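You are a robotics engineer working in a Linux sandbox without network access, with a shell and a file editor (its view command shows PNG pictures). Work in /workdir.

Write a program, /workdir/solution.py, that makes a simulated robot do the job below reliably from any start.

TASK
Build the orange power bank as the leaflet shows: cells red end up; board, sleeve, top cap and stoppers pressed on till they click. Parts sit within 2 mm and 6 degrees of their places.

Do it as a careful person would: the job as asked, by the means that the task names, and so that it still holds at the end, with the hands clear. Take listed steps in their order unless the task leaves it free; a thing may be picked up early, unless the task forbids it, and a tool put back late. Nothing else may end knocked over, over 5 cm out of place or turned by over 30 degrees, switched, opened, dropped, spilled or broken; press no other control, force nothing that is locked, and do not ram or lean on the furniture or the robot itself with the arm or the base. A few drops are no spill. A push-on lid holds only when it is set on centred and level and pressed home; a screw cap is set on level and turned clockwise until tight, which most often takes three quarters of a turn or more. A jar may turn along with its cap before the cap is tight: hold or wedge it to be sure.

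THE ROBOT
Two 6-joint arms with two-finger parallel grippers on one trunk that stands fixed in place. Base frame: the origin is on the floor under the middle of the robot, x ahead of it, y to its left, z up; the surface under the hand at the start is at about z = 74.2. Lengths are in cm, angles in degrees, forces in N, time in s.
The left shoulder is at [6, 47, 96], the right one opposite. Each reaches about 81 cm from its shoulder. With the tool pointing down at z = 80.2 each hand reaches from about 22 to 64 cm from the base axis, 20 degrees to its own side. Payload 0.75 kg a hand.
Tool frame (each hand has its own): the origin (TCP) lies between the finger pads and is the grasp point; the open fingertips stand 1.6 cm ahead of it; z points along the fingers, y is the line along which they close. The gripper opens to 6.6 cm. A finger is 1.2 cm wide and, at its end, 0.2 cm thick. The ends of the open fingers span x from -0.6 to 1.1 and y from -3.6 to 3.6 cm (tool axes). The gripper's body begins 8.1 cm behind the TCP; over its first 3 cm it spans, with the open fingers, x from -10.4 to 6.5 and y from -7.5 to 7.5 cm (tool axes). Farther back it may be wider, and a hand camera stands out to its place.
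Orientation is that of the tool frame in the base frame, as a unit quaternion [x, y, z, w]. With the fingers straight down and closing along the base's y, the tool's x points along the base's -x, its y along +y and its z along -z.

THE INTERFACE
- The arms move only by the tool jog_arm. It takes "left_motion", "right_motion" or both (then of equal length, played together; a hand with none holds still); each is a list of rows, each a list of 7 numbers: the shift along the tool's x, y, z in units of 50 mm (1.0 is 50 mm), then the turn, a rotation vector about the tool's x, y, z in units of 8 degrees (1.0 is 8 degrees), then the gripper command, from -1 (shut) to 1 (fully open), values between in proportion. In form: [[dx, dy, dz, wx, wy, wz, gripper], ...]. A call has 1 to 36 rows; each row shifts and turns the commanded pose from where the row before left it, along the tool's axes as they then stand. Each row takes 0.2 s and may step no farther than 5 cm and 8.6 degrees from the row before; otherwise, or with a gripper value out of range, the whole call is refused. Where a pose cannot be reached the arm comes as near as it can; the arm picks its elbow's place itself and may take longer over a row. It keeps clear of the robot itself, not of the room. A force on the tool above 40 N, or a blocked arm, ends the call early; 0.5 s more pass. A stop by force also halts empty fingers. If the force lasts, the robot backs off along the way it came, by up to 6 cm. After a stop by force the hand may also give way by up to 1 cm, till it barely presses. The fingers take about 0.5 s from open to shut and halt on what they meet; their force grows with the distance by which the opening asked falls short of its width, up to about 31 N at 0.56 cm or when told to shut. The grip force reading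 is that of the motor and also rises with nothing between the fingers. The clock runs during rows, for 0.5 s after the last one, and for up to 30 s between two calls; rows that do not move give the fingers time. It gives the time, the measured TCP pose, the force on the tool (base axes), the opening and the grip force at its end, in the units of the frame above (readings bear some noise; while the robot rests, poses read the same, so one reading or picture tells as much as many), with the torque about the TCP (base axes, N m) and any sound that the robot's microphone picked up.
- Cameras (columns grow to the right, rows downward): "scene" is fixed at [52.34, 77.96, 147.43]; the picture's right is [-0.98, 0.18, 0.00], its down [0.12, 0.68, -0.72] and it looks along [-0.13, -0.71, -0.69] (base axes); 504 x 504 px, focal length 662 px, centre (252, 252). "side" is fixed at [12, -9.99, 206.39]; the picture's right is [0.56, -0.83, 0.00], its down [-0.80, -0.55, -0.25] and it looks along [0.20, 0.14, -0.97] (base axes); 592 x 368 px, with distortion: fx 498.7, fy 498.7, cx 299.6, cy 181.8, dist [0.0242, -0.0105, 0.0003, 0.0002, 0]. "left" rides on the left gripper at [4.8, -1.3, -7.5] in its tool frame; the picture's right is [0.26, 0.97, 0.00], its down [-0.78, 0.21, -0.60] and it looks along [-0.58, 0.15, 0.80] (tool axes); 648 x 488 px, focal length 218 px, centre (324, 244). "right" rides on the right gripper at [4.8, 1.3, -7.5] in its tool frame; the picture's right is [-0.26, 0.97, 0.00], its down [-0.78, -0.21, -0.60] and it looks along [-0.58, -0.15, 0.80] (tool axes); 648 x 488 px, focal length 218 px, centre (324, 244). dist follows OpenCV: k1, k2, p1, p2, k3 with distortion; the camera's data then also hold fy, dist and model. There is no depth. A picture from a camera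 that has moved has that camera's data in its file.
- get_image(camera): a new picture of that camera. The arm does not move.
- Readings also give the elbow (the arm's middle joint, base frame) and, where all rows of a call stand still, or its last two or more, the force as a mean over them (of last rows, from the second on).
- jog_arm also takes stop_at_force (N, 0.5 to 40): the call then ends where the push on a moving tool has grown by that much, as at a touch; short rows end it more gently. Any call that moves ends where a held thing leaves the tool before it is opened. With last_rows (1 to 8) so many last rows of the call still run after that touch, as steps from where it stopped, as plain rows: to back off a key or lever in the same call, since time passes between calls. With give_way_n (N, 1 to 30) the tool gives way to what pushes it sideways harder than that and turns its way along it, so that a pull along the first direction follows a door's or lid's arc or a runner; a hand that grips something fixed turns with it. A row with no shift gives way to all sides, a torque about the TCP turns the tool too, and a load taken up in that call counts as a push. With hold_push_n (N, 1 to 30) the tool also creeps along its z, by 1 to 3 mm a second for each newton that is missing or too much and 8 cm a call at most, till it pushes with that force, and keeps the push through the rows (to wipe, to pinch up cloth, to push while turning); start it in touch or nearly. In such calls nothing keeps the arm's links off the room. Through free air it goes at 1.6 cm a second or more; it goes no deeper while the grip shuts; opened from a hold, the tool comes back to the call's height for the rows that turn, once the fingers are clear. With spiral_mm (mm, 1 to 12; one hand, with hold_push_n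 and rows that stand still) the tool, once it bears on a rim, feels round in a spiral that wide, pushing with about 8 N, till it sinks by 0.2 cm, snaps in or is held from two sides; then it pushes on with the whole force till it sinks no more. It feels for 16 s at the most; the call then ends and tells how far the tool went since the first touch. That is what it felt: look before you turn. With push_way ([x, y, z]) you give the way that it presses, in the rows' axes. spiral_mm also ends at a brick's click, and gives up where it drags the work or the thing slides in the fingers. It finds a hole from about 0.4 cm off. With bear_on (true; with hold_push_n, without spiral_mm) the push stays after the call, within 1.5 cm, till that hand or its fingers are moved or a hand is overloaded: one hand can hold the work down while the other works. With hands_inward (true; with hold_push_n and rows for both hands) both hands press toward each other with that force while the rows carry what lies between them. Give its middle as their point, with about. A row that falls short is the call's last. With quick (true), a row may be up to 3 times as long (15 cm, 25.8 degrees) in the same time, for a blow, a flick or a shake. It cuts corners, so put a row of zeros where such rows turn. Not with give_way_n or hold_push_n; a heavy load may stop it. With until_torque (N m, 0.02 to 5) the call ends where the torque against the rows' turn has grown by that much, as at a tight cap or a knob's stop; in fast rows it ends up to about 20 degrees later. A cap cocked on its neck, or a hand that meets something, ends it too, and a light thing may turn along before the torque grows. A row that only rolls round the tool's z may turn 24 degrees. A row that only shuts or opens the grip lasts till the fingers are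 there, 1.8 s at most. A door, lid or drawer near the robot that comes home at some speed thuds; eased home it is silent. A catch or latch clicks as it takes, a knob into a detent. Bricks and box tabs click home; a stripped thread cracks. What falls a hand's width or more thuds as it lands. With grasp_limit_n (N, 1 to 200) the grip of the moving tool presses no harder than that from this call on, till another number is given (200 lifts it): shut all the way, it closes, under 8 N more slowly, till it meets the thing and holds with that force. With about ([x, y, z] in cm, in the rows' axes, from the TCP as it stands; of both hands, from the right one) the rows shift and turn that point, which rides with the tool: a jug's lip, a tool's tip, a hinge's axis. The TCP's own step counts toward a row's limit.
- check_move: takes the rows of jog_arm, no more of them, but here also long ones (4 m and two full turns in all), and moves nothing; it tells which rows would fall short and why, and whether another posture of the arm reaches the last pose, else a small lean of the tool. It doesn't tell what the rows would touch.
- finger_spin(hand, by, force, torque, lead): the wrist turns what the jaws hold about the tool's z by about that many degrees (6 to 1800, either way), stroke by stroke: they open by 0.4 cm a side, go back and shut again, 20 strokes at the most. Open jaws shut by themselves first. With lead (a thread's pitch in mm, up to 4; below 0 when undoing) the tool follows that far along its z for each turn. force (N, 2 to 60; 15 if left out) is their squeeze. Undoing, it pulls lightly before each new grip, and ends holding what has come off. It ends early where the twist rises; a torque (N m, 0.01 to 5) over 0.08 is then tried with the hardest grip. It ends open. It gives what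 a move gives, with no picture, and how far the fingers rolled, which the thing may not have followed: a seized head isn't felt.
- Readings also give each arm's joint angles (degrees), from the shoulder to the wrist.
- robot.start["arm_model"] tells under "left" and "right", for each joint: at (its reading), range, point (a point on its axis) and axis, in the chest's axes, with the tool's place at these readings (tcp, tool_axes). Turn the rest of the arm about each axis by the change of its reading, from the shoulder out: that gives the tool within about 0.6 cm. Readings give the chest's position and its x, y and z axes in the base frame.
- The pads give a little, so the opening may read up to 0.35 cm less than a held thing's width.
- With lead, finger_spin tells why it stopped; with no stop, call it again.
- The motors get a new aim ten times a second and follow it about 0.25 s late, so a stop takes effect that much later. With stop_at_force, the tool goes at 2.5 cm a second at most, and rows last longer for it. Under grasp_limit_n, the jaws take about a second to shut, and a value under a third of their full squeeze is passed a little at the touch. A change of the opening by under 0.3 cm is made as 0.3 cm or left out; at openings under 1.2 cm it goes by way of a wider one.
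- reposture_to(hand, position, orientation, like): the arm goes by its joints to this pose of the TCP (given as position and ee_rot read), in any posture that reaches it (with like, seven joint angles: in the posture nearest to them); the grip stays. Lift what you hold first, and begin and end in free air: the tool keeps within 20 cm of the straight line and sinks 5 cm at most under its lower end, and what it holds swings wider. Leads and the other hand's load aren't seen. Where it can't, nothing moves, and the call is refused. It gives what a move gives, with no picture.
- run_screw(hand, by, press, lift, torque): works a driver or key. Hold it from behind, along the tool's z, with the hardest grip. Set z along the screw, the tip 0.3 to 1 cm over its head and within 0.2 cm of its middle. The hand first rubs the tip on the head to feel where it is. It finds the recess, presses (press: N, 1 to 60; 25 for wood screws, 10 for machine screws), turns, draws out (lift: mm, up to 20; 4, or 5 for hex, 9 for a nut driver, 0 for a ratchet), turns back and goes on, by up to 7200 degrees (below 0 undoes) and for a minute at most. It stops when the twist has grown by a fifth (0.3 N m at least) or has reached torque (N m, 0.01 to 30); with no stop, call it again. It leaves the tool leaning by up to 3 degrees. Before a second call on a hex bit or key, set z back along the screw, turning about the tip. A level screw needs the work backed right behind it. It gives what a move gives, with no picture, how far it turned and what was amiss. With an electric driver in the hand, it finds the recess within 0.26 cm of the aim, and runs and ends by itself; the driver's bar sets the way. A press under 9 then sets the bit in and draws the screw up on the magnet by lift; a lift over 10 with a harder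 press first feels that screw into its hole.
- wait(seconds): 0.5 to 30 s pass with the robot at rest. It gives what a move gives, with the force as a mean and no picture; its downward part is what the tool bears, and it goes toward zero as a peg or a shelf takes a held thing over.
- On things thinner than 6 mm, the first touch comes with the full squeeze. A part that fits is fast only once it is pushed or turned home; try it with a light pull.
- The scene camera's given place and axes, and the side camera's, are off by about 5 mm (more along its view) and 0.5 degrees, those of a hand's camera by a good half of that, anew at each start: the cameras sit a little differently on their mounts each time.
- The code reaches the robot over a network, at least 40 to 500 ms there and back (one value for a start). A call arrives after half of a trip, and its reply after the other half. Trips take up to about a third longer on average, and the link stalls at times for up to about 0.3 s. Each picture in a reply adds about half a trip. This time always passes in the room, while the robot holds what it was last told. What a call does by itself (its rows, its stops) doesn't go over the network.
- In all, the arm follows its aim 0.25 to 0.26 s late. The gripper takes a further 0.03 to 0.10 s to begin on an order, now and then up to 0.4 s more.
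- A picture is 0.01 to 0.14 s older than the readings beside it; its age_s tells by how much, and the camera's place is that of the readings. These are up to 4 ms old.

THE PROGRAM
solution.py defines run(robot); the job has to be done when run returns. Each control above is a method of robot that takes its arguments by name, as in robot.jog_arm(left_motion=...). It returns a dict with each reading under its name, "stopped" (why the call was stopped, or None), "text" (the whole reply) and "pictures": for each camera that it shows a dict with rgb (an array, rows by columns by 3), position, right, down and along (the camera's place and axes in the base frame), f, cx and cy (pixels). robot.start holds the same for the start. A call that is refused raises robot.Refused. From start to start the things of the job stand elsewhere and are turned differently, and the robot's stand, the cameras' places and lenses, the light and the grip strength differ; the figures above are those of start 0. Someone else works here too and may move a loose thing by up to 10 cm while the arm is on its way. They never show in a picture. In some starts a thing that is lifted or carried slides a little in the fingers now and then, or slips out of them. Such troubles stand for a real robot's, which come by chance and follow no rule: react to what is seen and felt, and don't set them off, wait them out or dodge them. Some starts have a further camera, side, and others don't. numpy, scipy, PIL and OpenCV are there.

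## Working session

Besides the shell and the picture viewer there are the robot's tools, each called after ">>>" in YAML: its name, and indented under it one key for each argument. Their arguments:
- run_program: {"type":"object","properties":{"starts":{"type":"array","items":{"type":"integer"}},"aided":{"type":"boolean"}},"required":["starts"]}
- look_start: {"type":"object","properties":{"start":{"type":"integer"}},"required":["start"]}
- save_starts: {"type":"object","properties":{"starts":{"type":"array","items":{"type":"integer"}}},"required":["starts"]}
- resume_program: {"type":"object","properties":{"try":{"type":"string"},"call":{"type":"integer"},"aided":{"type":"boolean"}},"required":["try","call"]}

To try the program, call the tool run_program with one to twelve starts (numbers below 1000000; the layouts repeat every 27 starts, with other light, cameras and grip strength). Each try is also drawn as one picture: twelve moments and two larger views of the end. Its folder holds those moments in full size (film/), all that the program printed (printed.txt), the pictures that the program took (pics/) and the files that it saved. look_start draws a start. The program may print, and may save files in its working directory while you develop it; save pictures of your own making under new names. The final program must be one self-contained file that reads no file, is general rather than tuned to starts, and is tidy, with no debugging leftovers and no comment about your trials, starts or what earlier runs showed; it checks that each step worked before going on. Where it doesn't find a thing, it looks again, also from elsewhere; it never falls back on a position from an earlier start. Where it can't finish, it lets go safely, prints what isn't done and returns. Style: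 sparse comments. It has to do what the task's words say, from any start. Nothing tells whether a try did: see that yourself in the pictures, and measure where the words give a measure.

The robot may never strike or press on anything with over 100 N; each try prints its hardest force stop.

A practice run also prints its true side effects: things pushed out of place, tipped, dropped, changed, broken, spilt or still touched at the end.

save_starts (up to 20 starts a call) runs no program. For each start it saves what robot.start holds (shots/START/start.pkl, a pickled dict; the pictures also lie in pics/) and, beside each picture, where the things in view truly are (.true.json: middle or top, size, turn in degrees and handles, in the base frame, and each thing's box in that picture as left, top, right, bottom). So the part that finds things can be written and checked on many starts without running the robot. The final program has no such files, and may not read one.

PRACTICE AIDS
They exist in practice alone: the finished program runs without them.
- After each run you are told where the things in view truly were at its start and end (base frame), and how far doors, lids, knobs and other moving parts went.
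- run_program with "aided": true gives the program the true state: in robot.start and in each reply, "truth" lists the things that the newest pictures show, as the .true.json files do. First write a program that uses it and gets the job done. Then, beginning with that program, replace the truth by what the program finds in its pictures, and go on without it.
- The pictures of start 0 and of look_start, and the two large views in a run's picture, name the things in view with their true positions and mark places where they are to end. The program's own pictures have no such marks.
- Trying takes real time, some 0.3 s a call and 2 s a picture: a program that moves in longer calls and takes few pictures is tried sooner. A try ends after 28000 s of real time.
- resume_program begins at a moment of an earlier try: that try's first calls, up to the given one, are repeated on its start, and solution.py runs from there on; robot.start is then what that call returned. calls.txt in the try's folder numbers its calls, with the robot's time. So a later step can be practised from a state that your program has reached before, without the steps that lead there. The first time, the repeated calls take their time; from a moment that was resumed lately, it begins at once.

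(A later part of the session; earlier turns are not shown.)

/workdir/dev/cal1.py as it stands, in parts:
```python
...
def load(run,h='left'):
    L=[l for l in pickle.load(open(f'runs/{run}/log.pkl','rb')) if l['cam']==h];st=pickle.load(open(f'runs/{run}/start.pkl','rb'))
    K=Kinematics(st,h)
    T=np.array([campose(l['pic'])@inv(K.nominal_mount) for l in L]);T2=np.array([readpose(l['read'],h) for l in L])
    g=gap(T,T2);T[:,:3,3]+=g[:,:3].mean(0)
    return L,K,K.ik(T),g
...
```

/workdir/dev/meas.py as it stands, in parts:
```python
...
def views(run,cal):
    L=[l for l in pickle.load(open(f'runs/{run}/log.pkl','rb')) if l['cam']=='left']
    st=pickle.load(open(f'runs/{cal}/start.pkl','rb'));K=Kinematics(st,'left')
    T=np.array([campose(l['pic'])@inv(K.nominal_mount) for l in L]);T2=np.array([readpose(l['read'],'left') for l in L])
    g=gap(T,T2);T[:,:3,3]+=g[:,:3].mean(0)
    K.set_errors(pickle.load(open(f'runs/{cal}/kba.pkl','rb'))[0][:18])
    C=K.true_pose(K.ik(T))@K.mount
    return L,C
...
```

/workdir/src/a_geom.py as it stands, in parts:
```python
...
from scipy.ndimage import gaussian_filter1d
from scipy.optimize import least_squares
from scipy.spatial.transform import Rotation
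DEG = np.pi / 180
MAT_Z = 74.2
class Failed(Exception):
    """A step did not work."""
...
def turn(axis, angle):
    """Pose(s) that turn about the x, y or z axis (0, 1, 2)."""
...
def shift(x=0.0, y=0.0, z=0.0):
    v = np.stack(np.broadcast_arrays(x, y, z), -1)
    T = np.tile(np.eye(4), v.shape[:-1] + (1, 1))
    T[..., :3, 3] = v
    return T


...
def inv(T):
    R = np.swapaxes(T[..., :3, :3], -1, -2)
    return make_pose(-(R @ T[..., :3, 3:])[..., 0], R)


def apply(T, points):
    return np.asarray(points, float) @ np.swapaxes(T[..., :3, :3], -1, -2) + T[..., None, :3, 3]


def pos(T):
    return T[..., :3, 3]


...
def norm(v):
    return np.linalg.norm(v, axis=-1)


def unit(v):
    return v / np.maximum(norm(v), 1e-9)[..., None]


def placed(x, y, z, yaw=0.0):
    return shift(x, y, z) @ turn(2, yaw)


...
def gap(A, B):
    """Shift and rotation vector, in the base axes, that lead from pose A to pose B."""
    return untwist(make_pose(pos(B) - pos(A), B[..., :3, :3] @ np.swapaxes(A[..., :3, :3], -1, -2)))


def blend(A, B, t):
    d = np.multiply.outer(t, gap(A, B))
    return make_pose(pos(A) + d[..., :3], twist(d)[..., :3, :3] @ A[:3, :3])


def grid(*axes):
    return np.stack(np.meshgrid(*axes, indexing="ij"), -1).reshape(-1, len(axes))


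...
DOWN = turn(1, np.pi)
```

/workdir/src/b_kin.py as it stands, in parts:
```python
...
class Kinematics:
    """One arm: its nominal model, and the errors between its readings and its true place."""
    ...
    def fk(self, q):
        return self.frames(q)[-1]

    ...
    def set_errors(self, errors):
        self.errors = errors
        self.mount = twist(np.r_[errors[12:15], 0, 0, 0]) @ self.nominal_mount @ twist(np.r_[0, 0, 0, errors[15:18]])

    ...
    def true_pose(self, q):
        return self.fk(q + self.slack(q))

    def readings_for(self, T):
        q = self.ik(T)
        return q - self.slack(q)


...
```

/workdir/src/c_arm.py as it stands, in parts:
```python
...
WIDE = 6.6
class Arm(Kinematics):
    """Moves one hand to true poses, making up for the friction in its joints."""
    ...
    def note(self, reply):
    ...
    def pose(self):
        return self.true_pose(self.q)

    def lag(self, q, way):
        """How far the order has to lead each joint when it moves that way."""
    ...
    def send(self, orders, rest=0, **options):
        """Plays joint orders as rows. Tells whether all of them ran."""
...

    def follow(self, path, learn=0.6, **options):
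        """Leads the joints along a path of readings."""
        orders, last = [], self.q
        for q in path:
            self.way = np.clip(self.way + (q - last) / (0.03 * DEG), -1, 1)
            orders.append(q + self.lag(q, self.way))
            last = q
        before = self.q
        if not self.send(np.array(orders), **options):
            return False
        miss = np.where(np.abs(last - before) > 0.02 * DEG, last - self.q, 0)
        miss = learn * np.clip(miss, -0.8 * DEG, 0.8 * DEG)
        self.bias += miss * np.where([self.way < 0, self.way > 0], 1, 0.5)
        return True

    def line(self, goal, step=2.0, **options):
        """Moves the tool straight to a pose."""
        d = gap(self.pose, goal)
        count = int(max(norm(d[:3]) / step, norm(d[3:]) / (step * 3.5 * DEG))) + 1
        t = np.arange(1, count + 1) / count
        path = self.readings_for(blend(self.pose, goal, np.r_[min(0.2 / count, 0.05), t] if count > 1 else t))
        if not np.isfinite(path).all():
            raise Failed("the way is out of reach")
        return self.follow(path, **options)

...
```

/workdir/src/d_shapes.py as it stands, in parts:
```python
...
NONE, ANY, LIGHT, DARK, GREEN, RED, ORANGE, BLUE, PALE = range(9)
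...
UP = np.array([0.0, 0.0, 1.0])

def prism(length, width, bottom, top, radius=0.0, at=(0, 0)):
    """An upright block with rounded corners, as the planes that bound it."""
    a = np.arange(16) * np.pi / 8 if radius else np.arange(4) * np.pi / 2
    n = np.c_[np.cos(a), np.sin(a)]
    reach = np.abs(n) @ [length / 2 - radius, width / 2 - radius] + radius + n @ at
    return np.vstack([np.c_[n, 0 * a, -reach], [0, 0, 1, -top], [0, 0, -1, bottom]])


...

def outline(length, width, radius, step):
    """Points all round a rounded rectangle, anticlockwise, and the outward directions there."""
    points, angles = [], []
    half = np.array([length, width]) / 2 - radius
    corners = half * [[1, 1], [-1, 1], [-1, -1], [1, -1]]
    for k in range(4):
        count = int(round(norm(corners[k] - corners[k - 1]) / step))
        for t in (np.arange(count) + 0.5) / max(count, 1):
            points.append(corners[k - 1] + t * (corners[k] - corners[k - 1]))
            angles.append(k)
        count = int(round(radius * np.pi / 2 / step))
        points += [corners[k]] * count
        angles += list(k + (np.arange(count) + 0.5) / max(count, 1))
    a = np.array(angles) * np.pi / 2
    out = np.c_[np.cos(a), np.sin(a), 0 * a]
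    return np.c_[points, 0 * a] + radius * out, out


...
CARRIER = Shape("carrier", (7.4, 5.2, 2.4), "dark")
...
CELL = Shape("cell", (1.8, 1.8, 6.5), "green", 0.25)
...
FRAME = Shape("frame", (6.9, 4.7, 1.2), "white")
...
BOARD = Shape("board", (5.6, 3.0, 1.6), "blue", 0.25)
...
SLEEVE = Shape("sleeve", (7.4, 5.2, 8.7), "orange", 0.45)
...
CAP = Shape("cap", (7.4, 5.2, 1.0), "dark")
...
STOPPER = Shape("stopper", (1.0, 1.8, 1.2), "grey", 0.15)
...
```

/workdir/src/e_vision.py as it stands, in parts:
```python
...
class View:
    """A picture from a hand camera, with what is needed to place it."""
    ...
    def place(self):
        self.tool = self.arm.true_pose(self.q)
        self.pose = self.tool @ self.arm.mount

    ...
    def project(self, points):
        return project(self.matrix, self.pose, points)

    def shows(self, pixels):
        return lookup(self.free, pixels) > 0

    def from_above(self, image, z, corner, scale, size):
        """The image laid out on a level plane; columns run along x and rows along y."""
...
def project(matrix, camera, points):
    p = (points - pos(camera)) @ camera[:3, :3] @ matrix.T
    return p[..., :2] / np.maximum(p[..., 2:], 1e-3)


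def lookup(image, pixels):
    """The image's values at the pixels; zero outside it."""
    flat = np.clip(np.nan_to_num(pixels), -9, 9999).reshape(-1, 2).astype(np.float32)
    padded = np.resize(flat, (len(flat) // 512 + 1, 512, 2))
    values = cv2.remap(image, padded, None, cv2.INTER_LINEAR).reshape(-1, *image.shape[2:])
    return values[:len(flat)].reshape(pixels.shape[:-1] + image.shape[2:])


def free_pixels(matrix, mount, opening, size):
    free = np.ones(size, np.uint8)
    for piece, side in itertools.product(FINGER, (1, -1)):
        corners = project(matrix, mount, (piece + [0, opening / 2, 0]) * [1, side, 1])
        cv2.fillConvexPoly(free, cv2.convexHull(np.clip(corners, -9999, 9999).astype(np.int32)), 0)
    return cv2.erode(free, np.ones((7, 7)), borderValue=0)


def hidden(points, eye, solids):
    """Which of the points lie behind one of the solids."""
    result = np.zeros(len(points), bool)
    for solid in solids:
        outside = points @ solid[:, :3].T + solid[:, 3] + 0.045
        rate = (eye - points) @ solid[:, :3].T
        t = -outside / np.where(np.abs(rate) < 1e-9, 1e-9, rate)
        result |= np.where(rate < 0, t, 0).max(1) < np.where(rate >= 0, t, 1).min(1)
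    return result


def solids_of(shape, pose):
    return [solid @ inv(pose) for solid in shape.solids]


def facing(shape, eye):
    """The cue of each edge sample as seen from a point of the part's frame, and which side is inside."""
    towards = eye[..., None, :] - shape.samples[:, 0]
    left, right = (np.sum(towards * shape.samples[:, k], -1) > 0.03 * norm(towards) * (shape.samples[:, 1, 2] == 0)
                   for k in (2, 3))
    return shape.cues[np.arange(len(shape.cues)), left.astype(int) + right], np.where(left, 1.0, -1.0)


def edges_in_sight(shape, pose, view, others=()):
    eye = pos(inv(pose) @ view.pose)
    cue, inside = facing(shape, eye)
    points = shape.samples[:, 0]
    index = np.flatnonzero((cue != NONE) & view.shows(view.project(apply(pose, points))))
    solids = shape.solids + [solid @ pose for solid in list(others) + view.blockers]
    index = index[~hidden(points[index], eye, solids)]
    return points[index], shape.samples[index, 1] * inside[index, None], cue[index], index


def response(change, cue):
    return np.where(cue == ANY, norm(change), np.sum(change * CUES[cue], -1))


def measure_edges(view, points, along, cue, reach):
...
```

```bash
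cd /workdir; cat > src/f_calib.py <<'E'
from e_vision import *  #DEV


# ---------------------------------------------------------------- calibration

def features(view):
    """Keypoints of the picture laid out on the table: pixels, places, descriptors and sizes."""
    side, scale = 800, (pos(view.pose)[2] - MAT_Z) / 240
    corner = pos(view.pose)[:2] + view.pose[:2, 2] * scale * 200 - side / 2 * scale
    flat, seen, H = view.from_above(cv2.cvtColor(view.rgb, cv2.COLOR_RGB2GRAY), MAT_Z + 0.8, corner, scale, (side, side))
    sift = cv2.SIFT_create(1200, contrastThreshold=0.012, enable_precise_upscale=True)
    points = {(round(k.pt[0], 1), round(k.pt[1], 1)): cv2.KeyPoint(*k.pt, k.size, 0, k.response, k.octave)
              for k in sift.detect(flat, cv2.erode(seen.astype(np.uint8), np.ones((7, 7)))) if k.size < 20}
    points, marks = sift.compute(flat, list(points.values()))
    if len(points) < 10:
        return None
    at = np.array([k.pt for k in points])
    pixels = np.c_[at, np.ones(len(at))] @ H.T
    return (pixels[:, :2] / pixels[:, 2:], corner + at * scale, np.sqrt(marks / marks.sum(1, keepdims=True)),
            np.log([k.size * scale for k in points]))


def matches(a, b, matrix):
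    likeness = a[2] @ b[2].T
    likeness[(cdist(a[1], b[1]) > 9) | (np.abs(a[3][:, None] - b[3]) > 0.4)] = 0
    i, j = np.arange(len(likeness)), likeness.argmax(1)
    best, mutual = likeness[i, j], likeness.argmax(0)[j] == i
    likeness[i, j] = 0
    good = mutual & (best > 0.88) & (1 - best < 0.64 * (1 - likeness.max(1)))
    i, j = i[good], j[good]
    if len(i) < 10:
        return []
    _, inliers = cv2.findEssentialMat(a[0][i], b[0][j], matrix, cv2.RANSAC, 0.99, 1.0, 200)
    if inliers is None or np.count_nonzero(inliers) < 10:
        return []
    return [(m, n) for m, n, good in zip(i, j, inliers.ravel()) if good]


def tracks(views):
    """Points seen in three pictures or more: each sighting's picture, point and pixel, and rough places."""
    found = [features(view) for view in views]
    pairs = [(a, b) for a, b in itertools.combinations(range(len(views)), 2) if found[a] and found[b]]
    track_of = {}
    for a, b in sorted(pairs, key=lambda p: norm(pos(views[p[0]].pose) - pos(views[p[1]].pose))):
        for i, j in matches(found[a], found[b], views[a].matrix):
            one, other = track_of.setdefault((a, i), {a: i}), track_of.setdefault((b, j), {b: j})
            if not one.keys() & other.keys():
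                one.update(other)
                track_of.update(dict.fromkeys(other.items(), one))
    chains = list({id(t): t for t in track_of.values() if len(t) >= 3}.values())
    if len(chains) < 40:
        raise Failed("too little is seen to calibrate the arm")
    view, point, pixel = map(np.array, zip(*[(a, n, found[a][0][i]) for n, t in enumerate(chains) for a, i in t.items()]))
    places = np.array([[*np.mean([found[a][1][i] for a, i in t.items()], 0), MAT_Z + 0.8] for t in chains])
    return view, point, pixel, places


def calibrate(arm, views):
    """Finds the arm's errors from its pictures of the table. Returns the points that were well seen."""
    view, point, pixel, places = tracks(views)
    readings, matrix = np.array([v.q for v in views]), views[0].matrix
    count, errors = len(ERROR_SPREAD), arm.errors.copy()

    def cameras(errors):
        arm.set_errors(errors)
        return arm.true_pose(readings) @ arm.mount

    def per_point(values):
        total = np.zeros((len(places),) + values.shape[1:])
        np.add.at(total, point, values)
        return total

    for k in range(20):
        poses = cameras(errors)
        moves = np.stack([gap(poses, cameras(errors + step)) for step in np.eye(count) * 1e-5], -1) / 1e-5
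        ray, R = places[point] - pos(poses)[view], poses[view, :3, :3]
        local = np.einsum("nji,nj->ni", R, ray)
        depth = np.maximum(local[:, 2:], 1)
        miss = matrix[0, 0] * local[:, :2] / depth + matrix[:2, 2] - pixel
        lens = np.concatenate([np.tile(np.eye(2), (len(miss), 1, 1)), -(local[:, :2] / depth)[..., None]], 2)
        by_place = matrix[0, 0] / depth[..., None] * lens @ R.transpose(0, 2, 1)
        by_error = np.concatenate([-by_place, np.cross(by_place, ray[:, None])], 2) @ moves[view]
        scale = max(0.4, 20 * 0.7 ** k)
        weight = (0.25 / (scale ** 2 + norm(miss) ** 2))[:, None, None]
        weighted = (weight * by_place).transpose(0, 2, 1)
        solver = np.linalg.inv(per_point(weighted @ by_place) + 1e-3 * np.eye(3))
        link, pull = per_point(weighted @ by_error), per_point(weighted @ miss[..., None])
        H = (np.einsum("nij,nik->jk", weight * by_error, by_error, optimize=True)
             - np.einsum("nij,nik->jk", link, solver @ link, optimize=True) + np.diag(ERROR_SPREAD ** -2))
        g = (np.einsum("nij,ni->j", weight * by_error, miss) - np.einsum("nij,nik->j", solver @ link, pull)
             + errors / ERROR_SPREAD ** 2)
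        step = -np.linalg.solve(H, g)
        errors = errors + step
        places -= np.clip((solver @ (pull + link @ step[:, None]))[..., 0], -3, 3)
    arm.set_errors(errors)
    arm.cal_info = (np.percentile(norm(miss), [50, 75]), len(places), H)  #DBG
    for v in views:
        v.place()
    if np.median(norm(miss)) > 1.0:
        raise Failed("the pictures do not agree with the arm's readings")
    sure = (per_point(1.0 * (norm(miss) < 0.7)) >= 3) & (np.trace(solver, axis1=1, axis2=2) < 0.3)
    return places[sure]
E
sed -i 's/^from scipy.optimize import least_squares/from scipy.optimize import least_squares\nfrom scipy.spatial.distance import cdist/' src/a_geom.py
cat > dev/svy.py <<'E'
from vis import *
from f_calib import *
st=pickle.load(open('shots/0/start.pkl','rb'));K=Kinematics(st,'left')
rng=np.random.default_rng(0)
M=np.array([[218.4,0,323.5],[0,218.4,243.5],[0,0,1]]);free=free_pixels(M,K.mount,6.6,(488,648))
G=grid(np.arange(20,67,3.),np.arange(-10,54,3.),[75.]);wt=np.where((G[:,1]>44)|(G[:,0]>64),.3,1)
X=np.c_[rng.uniform(24,60,260),rng.uniform(-22,42,260),rng.uniform(74.2,76.5,260)]
C=[]
while len(C)<1500:
    p=np.round([rng.uniform(24,52),rng.uniform(-4,46),rng.uniform(87,95)])
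    a=np.round(np.array([rng.uniform(-170,170),rng.uniform(-35,25),rng.uniform(-25,25)])/5)*5
    T=placed(*p,a[0]*DEG)@turn(1,a[1]*DEG)@turn(0,a[2]*DEG)@DOWN
    q=K.ik(T)/DEG
    if not np.isfinite(q).all() or q[2]<35 or q[2]>140 or abs(q[3])>60 or not 30<q[4]<115 or abs(q[5])>150: continue
    P=apply(T,grid([-10.4,6.5],[-7.5,7.5],[-8,-14]))
    if P[:,0].max()>58 or P[:,2].min()<88 or P[:,0].min()<19: continue
    C.append((p,a,q*DEG))
Q=np.array([c[2] for c in C]);n=18
def cams(e,Q): K.set_errors(e);return K.true_pose(Q)@K.mount
P0=cams(np.zeros(n),Q);D=np.stack([gap(P0,cams(s,Q)) for s in np.eye(n)*1e-5],-1)/1e-5
# working poses
W=[]
while len(W)<60:
    T=placed(rng.uniform(25,55),rng.uniform(0,42),rng.uniform(76,86),rng.uniform(-3,3))@turn(1,rng.normal()*.25)@DOWN;q=K.ik(T)
    if np.isfinite(q).all(): W.append(q)
W=np.array(W)
def tools(e,Q): K.set_errors(e);return K.true_pose(Q)
T0=tools(np.zeros(n),W);DW=np.stack([gap(T0,tools(s,W)) for s in np.eye(n)*1e-5],-1)/1e-5;DW[...,0]=0;K.set_errors(np.zeros(n))
info=[];cov=[]
for c,d in zip(P0,D):
    ray=X-pos(c);loc=ray@c[:3,:3];vis=(lookup(free,project(M,c,X))>0)&(norm(ray)<42)
    dep=np.maximum(loc[:,2:],1);lens=np.concatenate([np.tile(np.eye(2),(len(X),1,1)),-(loc[:,:2]/dep)[...,None]],2)
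    JX=218/dep[...,None]*lens@c[:3,:3].T*vis[:,None,None]*(rng.random(len(X))<.5)[:,None,None];JC=np.concatenate([-JX,np.cross(JX,ray[:,None])],2)@d
    info.append((JX.transpose(0,2,1)@JX,JX.transpose(0,2,1)@JC,np.einsum('nij,nik->jk',JC,JC)))
    r=G-pos(c);cov.append((lookup(free,project(M,c,G))>0)*np.clip((38-norm(r))/14,0,1)*np.clip((-r[:,2]/norm(r)-.45)/.25,0,1))
cov=np.array(cov)
def score(S,pr=False):
    V=sum(info[i][0] for i in S)+np.eye(3)*1e-2;L=sum(info[i][1] for i in S);H=sum(info[i][2] for i in S)
    H=H-L.reshape(-1,n).T@np.linalg.solve(V,L).reshape(-1,n)+np.diag(ERROR_SPREAD**-2);Cv=np.linalg.inv(H)
    v=np.einsum('wij,jk,wik->wi',DW,Cv,DW,optimize=True).mean(0)
    cv=cov[S].sum(0);c=np.sum(wt*np.exp(-cv/1.5))/wt.sum()
    if pr: print(np.sqrt(v[:3]),np.sqrt(v[3:])/DEG,c,np.percentile(cv[wt==1],[0,5,25,50]))
    return np.sqrt(v[:3].sum()+v[3:].sum()*100)*2+c*2
S=list(rng.choice(len(C),14));b=score(S)
for it in range(14000):
    S2=list(S);S2[it%14]=rng.integers(len(C));s=score(S2)
    if s<b:S,b=S2,s
score(S,True)
d=lambda i,j:max(norm(C[i][0]-C[j][0])/4.5,np.abs(Q[i]-Q[j]).max()/8/DEG)
def length(S): return sum(d(a,b) for a,b in zip(S,S[1:]))+np.abs(Q[S[0]]/DEG-[30,8,80,0,90,30]).max()/8
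for it in range(20000):
    i,j=sorted(rng.integers(0,15,2));S2=S[:i]+S[i:j][::-1]+S[j:]
    if length(S2)<length(S): S=S2
print(length(S))
for i in S: print(C[i][0],C[i][1],np.round(Q[i]/DEG))
print([np.round(Q[i]/DEG).astype(int).tolist() for i in S])
for a,b in zip(S,S[1:]):
    T=K.fk(np.linspace(Q[a],Q[b],20));P=apply(T,np.r_[grid([-10.4,6.5],[-7.5,7.5],[-8,-14]),[[0,0,1.6]]]);print(P.min((0,1)),P.max((0,1)))
E
time python3 dev/svy.py
```

```text
[0.03 0.02 0.08] [0.08 0.09 0.29] 0.11515912067958772 [1.38 2.   2.97 4.1 ]
78.4662772383019
[35. 27. 90.] [-15.  15. -15.] [ 25.  14. 107.  18.  73.   4.]
[25. 28. 88.] [-15.  10. -25.] [ 26.  -2. 135.  32.  57.  -7.]
[35. 43. 87.] [-20. -10. -15.] [ -4.  -1. 133.  24.  48. -42.]
[46. 26. 89.] [-105.   25.   -5.] [ 37.  33.  78. -21.  84. -62.]
[42. 34. 89.] [-135.   25.  -20.] [ 34.  22. 100. -28.  77. -86.]
[51. 33. 88.] [165.  20. -20.] [  27.   21.  102.  -33.   47. -143.]
[46.  7. 90.] [-160.   25.    5.] [ 53.  38.  68. -25.  64. -99.]
[52. 10. 89.] [-100.   25.   20.] [ 49.  55.  40. -32.  85. -53.]
[30.  0. 87.] [-40.  15. -15.] [56. 48. 53. 19. 89. 16.]
[42. -1. 88.] [50. 25. -5.] [45. 52. 46. 25. 76. 91.]
[52.  5. 90.] [ 85.  20. -25.] [ 43.  38.  69.  -1.  41. 133.]
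[41.  3. 89.] [ 80.  25. -10.] [ 47.  31.  82.  19.  45. 118.]
[41. 22. 88.] [ 65.  20. -15.] [ 27.  14. 112.  29.  41.  75.]
[46. 43. 92.] [135.  20. -10.] [  3.   2. 119.   9.  38. 134.]
[[25, 14, 107, 18, 73, 4], [26, -2, 135, 32, 57, -7], [-4, -1, 133, 24, 48, -42], [37, 33, 78, -21, 84, -62], [34, 22, 100, -28, 77, -86], [27, 21, 102, -33, 47, -143], [53, 38, 68, -25, 64, -99], [49, 55, 40, -32, 85, -53], [56, 48, 53, 19, 89, 16], [45, 52, 46, 25, 76, 91], [43, 38, 69, -1, 41, 133], [47, 31, 82, 19, 45, 118], [27, 14, 112, 29, 41, 75], [3, 2, 119, 9, 38, 134]]
[19.68 18.75 86.57] [ 50.41  41.51 106.62]
[19.68 21.58 85.48] [ 46.87  56.09 104.75]
[25.22  9.22 85.48] [ 54.61  56.09 104.98]
[29.04  9.22 87.56] [ 54.61  38.2  105.99]
[29.04 15.8  86.43] [ 54.68  40.59 105.99]
[28.89 -4.21 86.59] [ 54.68  40.59 105.98]
[28.89 -7.17 87.64] [ 56.53  16.26 106.06]
[ 23.78 -12.03  84.35] [ 56.53  15.44 105.99]
[ 23.78 -12.03  85.51] [ 56.81  16.11 103.98]
[33.94 -7.08 86.33] [ 57.09  20.06 107.12]
[31.23 -0.02 87.57] [ 56.57  20.06 107.12]
[30.24 -0.02 86.55] [ 51.84  39.04 105.42]
[29.13 17.27 86.55] [ 52.57  57.06 108.4 ]
real	0m9.355s
user	0m9.135s
sys	0m0.180s
```

```bash
cd /workdir; python3 - <<'E'
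import pickle,numpy as np
T=pickle.load(open('dev/truth.pkl','rb'))
print([t['name'] for t in T[0]])
for k in (14,20,7,10):
    print(k,[(t['name'].split()[-1],t['centre'],t['yaw'],t['tilt']) for t in T[k] if t['name'] in ['cell carrier','lithium cell','contact frame','charger board','case sleeve','top cap','dust stopper']])
print([(k,t['name'].split()[-1],t['centre'][2],t['yaw'],t['tilt']) for k in range(27) for t in T[k] if t['name'] in ['cell carrier','lithium cell','contact frame','charger board','top cap','dust stopper'] and t['tilt']!=0])
print(sorted({(t['name'].split()[-1],t['centre'][2]) for k in range(27) for t in T[k] if t['name'] in ['cell carrier','lithium cell','contact frame','charger board','top cap','dust stopper','case sleeve']}))
E
ls v | head -40
```

```text
['cell carrier', 'lithium cell', 'lithium cell', 'lithium cell', 'lithium cell', 'lithium cell', 'lithium cell', 'contact frame', 'charger board', 'case sleeve', 'top cap', 'dust stopper', 'dust stopper', 'upper cover', 'back shell', 'flex cable']
14 [('carrier', [42.8, 19.0, 75.4], -141.0, 0), ('cell', [53.8, 30.0, 77.4], 82.0, 0), ('cell', [54.1, 35.4, 77.4], 140.0, 0), ('cell', [56.7, 12.2, 77.4], 180.0, 0), ('cell', [31.9, 32.3, 77.4], 50.0, 0), ('cell', [31.2, 37.4, 77.4], 164.0, 0), ('cell', [36.1, 27.9, 77.4], -104.0, 0), ('frame', [53.5, 19.2, 74.8], 39.0, 0), ('board', [31.3, 16.0, 75.7], 41.0, 0), ('sleeve', [44.1, 7.7, 76.8], -84.0, 90), ('cap', [53.5, 45.5, 74.7], 95.0, 0), ('stopper', [26.1, 33.3, 74.8], 60.0, 0), ('stopper', [28.8, 5.8, 74.8], -98.0, 0)]
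20 [('carrier', [37.9, 17.4, 75.4], 165.0, 0), ('cell', [53.1, 33.8, 77.4], -33.0, 0), ('cell', [47.0, 29.5, 77.4], -50.0, 0), ('cell', [41.7, 8.3, 77.4], 118.0, 0), ('cell', [37.7, 31.9, 77.4], -108.0, 0), ('cell', [36.9, 24.4, 77.4], 43.0, 0), ('cell', [32.3, 4.3, 77.4], 126.0, 0), ('frame', [54.3, 18.6, 74.8], -56.0, 0), ('board', [42.6, -1.7, 75.0], -165.0, 0), ('sleeve', [50.9, 6.6, 76.8], 179.0, 90), ('cap', [29.2, 39.2, 74.7], -131.0, 0), ('stopper', [27.1, 26.8, 74.8], -16.0, 0), ('stopper', [34.2, -1.0, 74.8], 87.0, 0)]
7 [('carrier', [33.2, 33.3, 75.4], -108.0, 0), ('cell', [45.7, 38.6, 77.4], 68.0, 0), ('cell', [47.0, 29.5, 77.4], -50.0, 0), ('cell', [57.2, 22.2, 77.4], 4.0, 0), ('cell', [34.9, 41.9, 77.4], 92.0, 0), ('cell', [34.6, 21.3, 77.4], 81.0, 0), ('cell', [26.5, 16.6, 77.4], 38.0, 0), ('frame', [42.5, 18.4, 74.8], -88.0, 0), ('board', [41.4, 8.8, 75.0], -170.0, 0), ('sleeve', [44.0, -1.3, 76.8], -105.0, 90), ('cap', [55.9, 35.2, 74.7], 76.0, 0), ('stopper', [46.9, 6.0, 74.8], 32.0, 0), ('stopper', [59.4, 6.0, 74.5], -9.0, 90)]
10 [('carrier', [57.5, 22.6, 75.4], -103.0, 0), ('cell', [55.7, 38.5, 77.4], 106.0, 0), ('cell', [50.0, 24.3, 77.4], 100.0, 0), ('cell', [52.4, 7.4, 77.4], 28.0, 0), ('cell', [36.6, 27.4, 77.4], 137.0, 0), ('cell', [33.8, 34.8, 77.4], -128.0, 0), ('cell', [33.8, 11.6, 77.4], 8.0, 0), ('frame', [45.1, 3.8, 74.8], 167.0, 0), ('board', [40.1, 12.7, 75.0], -1.0, 0), ('sleeve', [27.5, -4.8, 76.8], 166.0, 90), ('cap', [27.4, 20.7, 74.7], 68.0, 0), ('stopper', [50.3, 40.0, 74.8], 61.0, 0), ('stopper', [46.7, 12.7, 74.8], -36.0, 0)]
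[(0, 'board', 75.5, -25.0, 10), (2, 'cell', 74.9, 2.0, 90), (3, 'board', 75.5, -36.0, 10), (4, 'stopper', 74.7, 89.0, 12), (5, 'board', 75.4, -51.0, 8), (6, 'cell', 74.9, 178.0, 90), (7, 'stopper', 74.5, -9.0, 90), (9, 'cap', 74.6, -81.0, 3), (12, 'cap', 74.7, 89.0, 3), (13, 'board', 75.4, -50.0, 18), (17, 'board', 75.4, 155.0, 8), (21, 'stopper', 74.7, 0.0, 92)]
[('board', 75.0), ('board', 75.4), ('board', 75.5), ('board', 75.7), ('cap', 74.6), ('cap', 74.7), ('carrier', 75.4), ('cell', 74.9), ('cell', 77.4), ('frame', 74.8), ('sleeve', 76.8), ('stopper', 74.5), ('stopper', 74.7), ('stopper', 74.8)]
a.png
b.png
c.png
m.png
p0.png
p1.png
p10.png
p11.png
p12.png
p13.png
p14.png
p15.png
p16.png
p17.png
p18.png
p2.png
p3.png
p4.png
p5.png
p6.png
p7.png
p8.png
p9.png
```

```bash
cd /workdir; python3 - <<'E'
import re
s=open('src/d_shapes.py').read()
a=s.index('def prism(');b=s.index('def outline(')
s=s[:a]+'''class Solid:
    """A block with rounded upright edges."""

    def __init__(self, pose, half, radius=0.0):
        self.pose, self.half, self.radius = pose, np.array(half, float), radius

    def moved(self, T):
        return Solid(T @ self.pose, self.half, self.radius)

    def distance(self, points):
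        p = np.abs((points - pos(self.pose)) @ self.pose[:3, :3]) - self.half
        flat = p[..., :2] + self.radius
        side = norm(np.maximum(flat, 0)) + np.minimum(flat.max(-1), 0) - self.radius
        height = p[..., 2]
        return np.hypot(np.maximum(side, 0), np.maximum(height, 0)) + np.minimum(np.maximum(side, height), 0)

    @functools.cached_property
    def planes(self):
        a = np.arange(16) * np.pi / 8 if self.radius else np.arange(4) * np.pi / 2
        n = np.c_[np.cos(a), np.sin(a)]
        reach = np.abs(n) @ (self.half[:2] - self.radius) + self.radius
        lids = [[0, 0, 1, -self.half[2]], [0, 0, -1, -self.half[2]]]
        return np.vstack([np.c_[n, 0 * a, -reach], lids]) @ inv(self.pose)

    def surface(self, step):
        """Points along its edges and round its sides."""
        ring = outline(*2 * self.half[:2], self.radius, min(step, self.half[:2].min() + 0.2))[0]
        corners = grid(*np.outer(self.half[:2] - 0.3 * self.radius, [-1, 1]), [0])
        levels = np.linspace(-self.half[2], self.half[2], int(self.half[2] / step) + 2)
        return apply(self.pose, (np.vstack([ring, corners]) + levels[:, None, None] * UP).reshape(-1, 3))


def prism(length, width, bottom, top, radius=0.0, at=(0, 0)):
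    return Solid(shift(*at, (bottom + top) / 2), [length / 2, width / 2, (top - bottom) / 2], radius)


'''+s[b:]
open('src/d_shapes.py','w').write(s)
s=open('src/e_vision.py').read()
s=s.replace('''        outside = points @ solid[:, :3].T + solid[:, 3] + 0.045
        rate = (eye - points) @ solid[:, :3].T
''','''        outside = points @ solid.planes[:, :3].T + solid.planes[:, 3] + 0.045
        rate = (eye - points) @ solid.planes[:, :3].T
''')
a=s.index('def solids_of');b=s.index('def facing')
s=s[:a]+s[b:]
a=s.index('def edges_in_sight');b=s.index('def response')
s=s[:a]+'''def edges_in_sight(shape, pose, view, others=()):
    eye = pos(inv(pose) @ view.pose)
    cue, inside = facing(shape, eye)
    points = shape.samples[:, 0]
    index = np.flatnonzero((cue != NONE) & view.shows(view.project(apply(pose, points))))
    index = index[~hidden(points[index], eye, shape.solids)]
    sight = np.linspace(pos(view.pose), apply(pose, shape.middle)[0], 16)
    near = [solid for solid in list(others) + view.blockers
            if norm(sight - pos(solid.pose)).min() < norm(solid.half) + norm(shape.size) / 2 + 1]
    index = index[~hidden(apply(pose, points[index]), pos(view.pose), near)]
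    return points[index], shape.samples[index, 1] * inside[index, None], cue[index], index


'''+s[b:]
open('src/e_vision.py','w').write(s)

s=open('src/c_arm.py').read()
a=s.index('    def follow(');b=s.index('    def line(')
s=s[:a]+'''    def follow(self, path, learn=0.5, **options):
        """Leads the joints along a path of readings."""
        before = last = self.q
        moving = np.abs(np.array(path) - before).max(0) > 0.02 * DEG
        orders = []
        for q in path:
            self.way = np.clip(self.way + (q - last) / (0.03 * DEG), -1, 1) * moving
            orders.append(q + self.lag(q, self.way))
            last = q
        if not self.send(np.array(orders), **options):
            return False
        miss = learn * moving * np.clip(last - self.q, -0.6 * DEG, 0.6 * DEG)
        self.bias += miss * np.where([self.way < 0, self.way > 0], 1, 0.3)
        return True

'''+s[b:]
open('src/c_arm.py','w').write(s)
E
cat > src/g_plan.py <<'E'
from f_calib import *  #DEV


# ---------------------------------------------------------------- room for the hand

TIP = np.array([0.5, 0.0, 1.6])


def finger_surface():
    z = np.array([1.6, 1.1, 0.5, -0.2, -1, -2, -3, -4, -5, -6, -7])
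    low = np.interp(-z, [-1.6, -0.8, 0.6, 5.9], [-0.1, -0.6, -0.6, -2.0])
    high = np.interp(-z, [-1.6, 4.0, 4.6], [1.05, 2.15, 2.75])
    inner = np.interp(-z, [0.6, 5.9], [0, 0.5])
    outer = np.interp(-z, [-1.6, 4.4], [0.25, 2.35])
    return np.vstack([np.c_[low + (high - low) * t, y, z] for t in (0, 0.33, 0.67, 1) for y in (inner, outer)])


FINGER_SURFACE = finger_surface()
BODY_SURFACE = np.vstack([grid(np.linspace(-10.4, 6.5, 11), np.linspace(-7.5, 7.5, 9), [-8.1]),
                          prism(16.9, 15, -13, -10.5, at=(-1.95, 0)).surface(2.5),
                          prism(10, 10, -24, -16).surface(3.0), grid([4, 7.5], [-3, 0, 3], [-6.8])])


def hand_clouds(opening):
    """Points on the fingers and on the hand's body, each with the extra room that they need."""
    finger = FINGER_SURFACE + [0, opening / 2, 0]
    return [(np.vstack([finger, finger * [1, -1, 1]]), 0.0), (BODY_SURFACE, 0.6)]


def clearance(poses, clouds, solids, floor=None, enough=2.0):
    """For each pose, the least distance of the clouds from the solids, counted up to what is enough."""
    room = np.full(len(poses), enough)
    for cloud, extra in clouds:
        points = apply(poses, cloud)
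        middle = (cloud.min(0) + cloud.max(0)) / 2
        centres, radius = apply(poses, middle)[:, 0], norm(cloud - middle).max()
        lowest = points[..., 2].min(1)
        if floor is not None:
            room = np.minimum(room, lowest - floor - 2 * extra)
        for solid in solids:
            top = pos(solid.pose)[2] + np.abs(solid.pose[2, :3]) @ solid.half
            near = (np.maximum(solid.distance(centres) - radius, lowest - top) - extra < room) & (room > 0)
            if near.any():
                room[near] = np.minimum(room[near], solid.distance(points[near]).min(1) - extra)
    return room


def strain(arm, poses):
    """How awkward the poses are for the arm; infinite where it cannot take them."""
    q = np.nan_to_num(arm.readings_for(poses) / DEG, nan=999)
    inside = np.minimum(q - arm.limits[:, 0] / DEG, arm.limits[:, 1] / DEG - q).min(-1)
    able = (inside > 5) & (q[..., 2] > 22) & (q[..., 2] < 160) & (q[..., 4] > 20) & (np.abs(q[..., 3]) < 100)
    lean = np.arccos(np.clip(-poses[..., 2, 2], -1, 1)) / DEG
    cost = ((lean / 25) ** 2 + np.maximum(42 - q[..., 2], 0) / 8 + np.maximum(40 - q[..., 4], 0) / 8
            + np.maximum(25 - inside, 0) / 15 + (q[..., 5] / 220) ** 2)
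    return np.where(able, cost, np.inf)


def lifted(arm, T, height):
    """The pose raised, and drawn toward the shoulder where the arm's reach asks for it."""
    inward = unit((arm.shoulder - pos(T)) * [1, 1, 0])
    options = shift(*(np.outer([0, 0.25, 0.5], inward) + UP).T * height) @ T
    able = np.isfinite(strain(arm, options)) | (height == 0)
    return options[able.argmax()] if able.any() else None


def straight(arm, A, B, step):
    """Readings along the straight way from one pose to another, with a gentle start."""
    d = gap(A, B)
    count = int(max(norm(d[:3]) / step, norm(d[3:]) / (step * 3 * DEG))) + 1
    t = np.arange(1, count + 1) / count
    return arm.readings_for(blend(A, B, np.r_[min(0.2 / count, 0.05), t] if count > 1 else t))


def sweep(arm, start, end, step):
    """Readings from one posture to another, with a gentle start and end."""
    poses = arm.fk(np.linspace(start, end, 9))
    d = gap(poses[:-1], poses[1:])
    count = int(max(norm(d[:, :3]).sum() / step, norm(d[:, 3:]).sum() / (7 * DEG))) + 1
    t = np.cumsum(np.r_[0.4, np.ones(count), 0.4])
    return start + np.outer(t / t[-1], end - start)


def route(arm, goal, clouds, solids, step, margin=1.2):
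    """The lowest clear way to a pose: up, across and down."""
    lifts = (0, 2, 4, 7, 10, 14, 19)
    ends = [[(h, lifted(arm, T, h)) for h in lifts] for T in (arm.pose, goal)]
    for (up, A), (down, B) in sorted(itertools.product(*ends), key=lambda p: p[0][0] + p[1][0]):
        if A is None or B is None:
            continue
        start, end = arm.readings_for(A), arm.readings_for(B)
        if not np.isfinite([start, end]).all():
            continue
        close = arm.true_pose(sweep(arm, start, end, 1.2))
        if clearance(close, clouds, solids, MAT_Z).min() < margin:
            continue
        path = [straight(arm, arm.pose, A, 2.0), [start]] * (up > 0) + [sweep(arm, start, end, step)]
        path += [[end], straight(arm, B, goal, 2.0)] * (down > 0)
        path = np.vstack(path)
        if np.isfinite(path).all():
            return path
    raise Failed("there is no clear way")


# ---------------------------------------------------------------- ways to hold the parts

Grasp = collections.namedtuple("Grasp", "pose width opening cost")


def grasps_at(point, yaws, width, depth, leans, gape=1.6, cost=0.0, rolls=(0,)):
    """Tool poses in a part's frame that close level on a point, the fingertips that much beyond it."""
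    return [Grasp(placed(*point, yaw * DEG) @ turn(0, roll * DEG) @ turn(1, lean * DEG) @ DOWN
                  @ shift(-0.4, 0, depth - TIP[2]), width, min(width + gape, WIDE), cost + abs(roll) / 3)
            for yaw in yaws for lean in leans for roll in rolls]


LEANS = np.arange(-54, 55, 6)
GRASPS = {
    CARRIER: grasps_at((0, 0, 1.5), (0, 180), 4.66, 0.7, LEANS, 2.0),
    CELL: grasps_at((0, 0, 5.8), range(0, 360, 15), 1.8, 0.6, LEANS, 2.0),
    FRAME: grasps_at((0, 0, 0.65), (0, 180), 4.7, 0.25, LEANS, 2.0),
    BOARD: grasps_at((0, 0, 0.15), (0, 180), 3.0, 0.05, LEANS),
    SLEEVE: grasps_at((0, 0, 7.5), (0, 180), 5.2, 1.2, LEANS),
    CAP: grasps_at((0, 0, 0.8), (0, 180), 5.2, 0.25, LEANS),
    STOPPER: grasps_at((0, 0, 0.85), (0, 180), 1.8, 0.25, LEANS) + grasps_at((0, 0, 0.85), (90, 270), 1.0, 0.25, LEANS),
}
E
cat > dev/harness.py <<'E'
import os; os.environ['OPENBLAS_NUM_THREADS']='1'
import sys; sys.path[:0]=['/workdir/src','/workdir/dev','/workdir']
import pickle,time,numpy as np,cv2
cv2.setNumThreads(1)
np.set_printoptions(precision=2,suppress=True,linewidth=170)
class Proxy:
    def __init__(s,robot,n=0): s.r=robot;s.n=n;s.start=robot.start;s.Refused=robot.Refused;s.truth=[];s.last=robot.start
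    def __getattr__(s,name):
        if name.startswith('__') or name=='r': raise AttributeError(name)
        f=getattr(s.r,name)
        def g(**kw):
            s.n+=1;out=f(**kw);s.last=out;return out
        return g
    def __getstate__(s): return {'n':s.n}
E
cat > solution.py <<'E'
import sys; sys.path.insert(0,'/workdir/dev')
from harness import *
from g_plan import *
SURVEY=np.array([[25, 14, 107, 18, 73, 4], [26, -2, 135, 32, 57, -7], [-4, -1, 133, 24, 48, -42], [37, 33, 78, -21, 84, -62], [34, 22, 100, -28, 77, -86], [27, 21, 102, -33, 47, -143], [53, 38, 68, -25, 64, -99], [49, 55, 40, -32, 85, -53], [56, 48, 53, 19, 89, 16], [45, 52, 46, 25, 76, 91], [43, 38, 69, -1, 41, 133], [47, 31, 82, 19, 45, 118], [27, 14, 112, 29, 41, 75], [3, 2, 119, 9, 38, 134]])*DEG
def run(robot):
    robot=Proxy(robot)
    L=Arm(robot,'left');R=Arm(robot,'right')
    R.line(shift(22,-35,110)@DOWN,4)
    V=[]
    for q in SURVEY:
        L.follow(sweep(L,L.q,q,4),rest=1)
        r=robot.get_image(camera='left');L.note(r)
        V.append(View(L,r['pictures']['left']))
    t=time.process_time();P=calibrate(L,V);print(time.process_time()-t,L.cal_info[:2],len(P),L.errors[:12]/DEG,L.errors[12:15],L.errors[15:]/DEG,L.bias/DEG,robot.n)
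    L.reply=R.reply=None
    pickle.dump((L,R,V,P,robot.n),open('survey.pkl','wb'))
E
```

```text
(no output)
```

>>> run_program:
  starts: [14,0,8]
  aided: true

```text
start 14: the program crashed; ended at 5 s after 3 calls; force stops 0; side effects: none; picture: runs/014_start14/film.png
truly, at the start (base frame, cm): cell carrier middle [42.8, 19.0, 75.4], turned -141.0 degrees; lithium cell middle [53.8, 30.0, 77.4], turned 82.0 degrees; lithium cell middle [54.1, 35.4, 77.4], turned 140.0 degrees; lithium cell middle [56.7, 12.2, 77.4], turned 180.0 degrees; lithium cell middle [31.9, 32.3, 77.4], turned 50.0 degrees; lithium cell middle [31.2, 37.4, 77.4], turned 164.0 degrees; lithium cell middle [36.1, 27.9, 77.4], turned -104.0 degrees; contact frame middle [53.5, 19.2, 74.8], turned 39.0 degrees; charger board middle [31.3, 16.0, 75.7], turned 41.0 degrees; case sleeve middle [44.1, 7.7, 76.8], turned -84.0 degrees; top cap middle [53.5, 45.5, 74.7], turned 95.0 degrees; dust stopper middle [26.1, 33.3, 74.8], turned 60.0 degrees; dust stopper middle [28.8, 5.8, 74.8], turned -98.0 degrees; upper cover middle [28.5, -9.0, 74.7], turned -90.0 degrees; back shell middle [45.5, -9.5, 75.1], turned -90.0 degrees; lower cover middle [28.5, -19.0, 74.7], turned -90.0 degrees
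truly, at the end (base frame, cm): cell carrier middle [42.8, 19.0, 75.4], turned -141.0 degrees; lithium cell middle [53.8, 30.0, 77.4], turned 82.0 degrees; lithium cell middle [54.1, 35.4, 77.4], turned 140.0 degrees; lithium cell middle [56.7, 12.2, 77.4], turned 180.0 degrees; lithium cell middle [31.9, 32.3, 77.4], turned 50.0 degrees; lithium cell middle [31.2, 37.4, 77.4], turned 164.0 degrees; lithium cell middle [36.1, 27.9, 77.4], turned -104.0 degrees; contact frame middle [53.5, 19.2, 74.8], turned 39.0 degrees; charger board middle [31.3, 16.0, 75.7], turned 41.0 degrees; case sleeve middle [44.1, 7.7, 76.8], turned -84.0 degrees; top cap middle [53.5, 45.5, 74.7], turned 95.0 degrees; dust stopper middle [26.1, 33.3, 74.8], turned 60.0 degrees; dust stopper middle [28.8, 5.8, 74.8], turned -98.0 degrees; speaker box middle [28.5, -32.0, 75.2], turned -90.0 degrees; camera window middle [28.0, -26.0, 75.1], turned -90.0 degrees; lower cover middle [28.5, -19.0, 74.7], turned -90.0 degrees
Traceback (most recent call last):
  File "solution.py", line 12, in run
    r=robot.get_image(camera='left');L.note(r)
                                     ~~~~~~^^^
  File "/workdir/src/c_arm.py", line 26, in note
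    q = np.array(reply[side + "_joint angles"])[JOINTS] * DEG
                 ~~~~~^^^^^^^^^^^^^^^^^^^^^^^^
KeyError: 'left_joint angles'

start 0: the program crashed; ended at 6 s after 3 calls; force stops 0; side effects: none; picture: runs/014_start0/film.png
truly, at the start (base frame, cm): cell carrier middle [31.9, -4.6, 75.4], turned 33.0 degrees; lithium cell middle [55.4, 36.9, 77.4], turned 174.0 degrees; lithium cell middle [55.4, 26.2, 77.4], turned 161.0 degrees; lithium cell middle [55.2, 20.1, 77.4], turned 93.0 degrees; lithium cell middle [46.3, 39.5, 77.4], turned 140.0 degrees; lithium cell middle [30.8, 27.9, 77.4], turned 52.0 degrees; lithium cell middle [42.0, 20.9, 77.4], turned -39.0 degrees; contact frame middle [50.4, -1.7, 74.8], turned -148.0 degrees; charger board middle [28.3, 10.7, 75.5], turned -25.0 degrees; case sleeve middle [54.3, 9.3, 76.8], turned 95.0 degrees; top cap middle [42.5, 9.8, 74.7], turned 162.0 degrees; dust stopper middle [41.7, -3.8, 74.8], turned 25.0 degrees; dust stopper middle [56.0, 16.1, 74.8], turned -92.0 degrees; upper cover middle [28.5, -14.0, 74.7], turned -90.0 degrees; back shell middle [45.5, -14.5, 75.1], turned -90.0 degrees; flex cable middle [40.0, -24.0, 74.8], turned -90.0 degrees
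truly, at the end (base frame, cm): cell carrier middle [31.9, -4.6, 75.4], turned 33.0 degrees; lithium cell middle [55.4, 36.9, 77.4], turned 174.0 degrees; lithium cell middle [55.4, 26.2, 77.4], turned 161.0 degrees; lithium cell middle [55.2, 20.1, 77.4], turned 93.0 degrees; lithium cell middle [46.3, 39.5, 77.4], turned 140.0 degrees; lithium cell middle [30.8, 27.9, 77.4], turned 52.0 degrees; lithium cell middle [42.0, 20.9, 77.4], turned -39.0 degrees; contact frame middle [50.4, -1.7, 74.8], turned -148.0 degrees; charger board middle [28.3, 10.7, 75.5], turned -25.0 degrees; case sleeve middle [54.3, 9.3, 76.8], turned 95.0 degrees; top cap middle [42.5, 9.8, 74.7], turned 162.0 degrees; dust stopper middle [41.7, -3.8, 74.8], turned 25.0 degrees; dust stopper middle [56.0, 16.1, 74.8], turned -92.0 degrees; speaker box middle [28.5, -37.0, 75.2], turned -90.0 degrees; camera window middle [28.0, -31.0, 75.1], turned -90.0 degrees; lower cover middle [28.5, -24.0, 74.7], turned -90.0 degrees
Traceback (most recent call last):
  File "solution.py", line 12, in run
    r=robot.get_image(camera='left');L.note(r)
                                     ~~~~~~^^^
  File "/workdir/src/c_arm.py", line 26, in note
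    q = np.array(reply[side + "_joint angles"])[JOINTS] * DEG
                 ~~~~~^^^^^^^^^^^^^^^^^^^^^^^^
KeyError: 'left_joint angles'

start 8: the program crashed; ended at 5 s after 3 calls; force stops 0; side effects: none; picture: runs/014_start8/film.png
truly, at the start (base frame, cm): cell carrier middle [50.4, 9.6, 75.4], turned -52.0 degrees; lithium cell middle [58.8, 39.6, 77.4], turned -142.0 degrees; lithium cell middle [60.2, 33.9, 77.4], turned 102.0 degrees; lithium cell middle [58.5, 22.7, 77.4], turned -37.0 degrees; lithium cell middle [50.6, 40.2, 77.4], turned -23.0 degrees; lithium cell middle [43.0, 32.2, 77.4], turned 161.0 degrees; lithium cell middle [38.7, 16.2, 77.4], turned 135.0 degrees; contact frame middle [39.6, 8.7, 74.8], turned -117.0 degrees; charger board middle [36.3, 0.1, 75.7], turned -99.0 degrees; case sleeve middle [52.7, -2.3, 76.8], turned -55.0 degrees; top cap middle [35.7, 37.3, 74.7], turned 149.0 degrees; dust stopper middle [29.2, 24.6, 74.8], turned 90.0 degrees; dust stopper middle [58.1, 6.2, 74.8], turned -167.0 degrees; upper cover middle [33.5, -14.0, 74.7], turned -90.0 degrees; lower cover middle [33.5, -24.0, 74.7], turned -90.0 degrees; back shell middle [50.5, -14.5, 75.1], turned -90.0 degrees
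truly, at the end (base frame, cm): cell carrier middle [50.4, 9.6, 75.4], turned -52.0 degrees; lithium cell middle [58.8, 39.6, 77.4], turned -142.0 degrees; lithium cell middle [60.2, 33.9, 77.4], turned 102.0 degrees; lithium cell middle [58.5, 22.7, 77.4], turned -37.0 degrees; lithium cell middle [50.6, 40.2, 77.4], turned -23.0 degrees; lithium cell middle [43.0, 32.2, 77.4], turned 161.0 degrees; lithium cell middle [38.7, 16.2, 77.4], turned 135.0 degrees; contact frame middle [39.6, 8.7, 74.8], turned -117.0 degrees; charger board middle [36.3, 0.1, 75.7], turned -99.0 degrees; case sleeve middle [52.7, -2.3, 76.8], turned -55.0 degrees; top cap middle [35.7, 37.3, 74.7], turned 149.0 degrees; dust stopper middle [29.2, 24.6, 74.8], turned 90.0 degrees; dust stopper middle [58.1, 6.2, 74.8], turned -167.0 degrees; speaker box middle [33.5, -37.0, 75.2], turned -90.0 degrees; camera window middle [33.0, -31.0, 75.1], turned -90.0 degrees; lower cover middle [33.5, -24.0, 74.7], turned -90.0 degrees
Traceback (most recent call last):
  File "solution.py", line 12, in run
    r=robot.get_image(camera='left');L.note(r)
                                     ~~~~~~^^^
  File "/workdir/src/c_arm.py", line 26, in note
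    q = np.array(reply[side + "_joint angles"])[JOINTS] * DEG
                 ~~~~~^^^^^^^^^^^^^^^^^^^^^^^^
KeyError: 'left_joint angles'
```

```bash
cd /workdir; python3 - <<'E'
s=open('solution.py').read()
s=s.replace("L.note(r)","print(np.round(r['pictures']['left']['position']-pos(L.fk(L.q)@L.nominal_mount),2),end=' ')")
s=s.replace("    t=time.process_time()","    print(r.keys(),r['text'])\n    t=time.process_time()")
open('solution.py','w').write(s)
E
```

```text
(no output)
```

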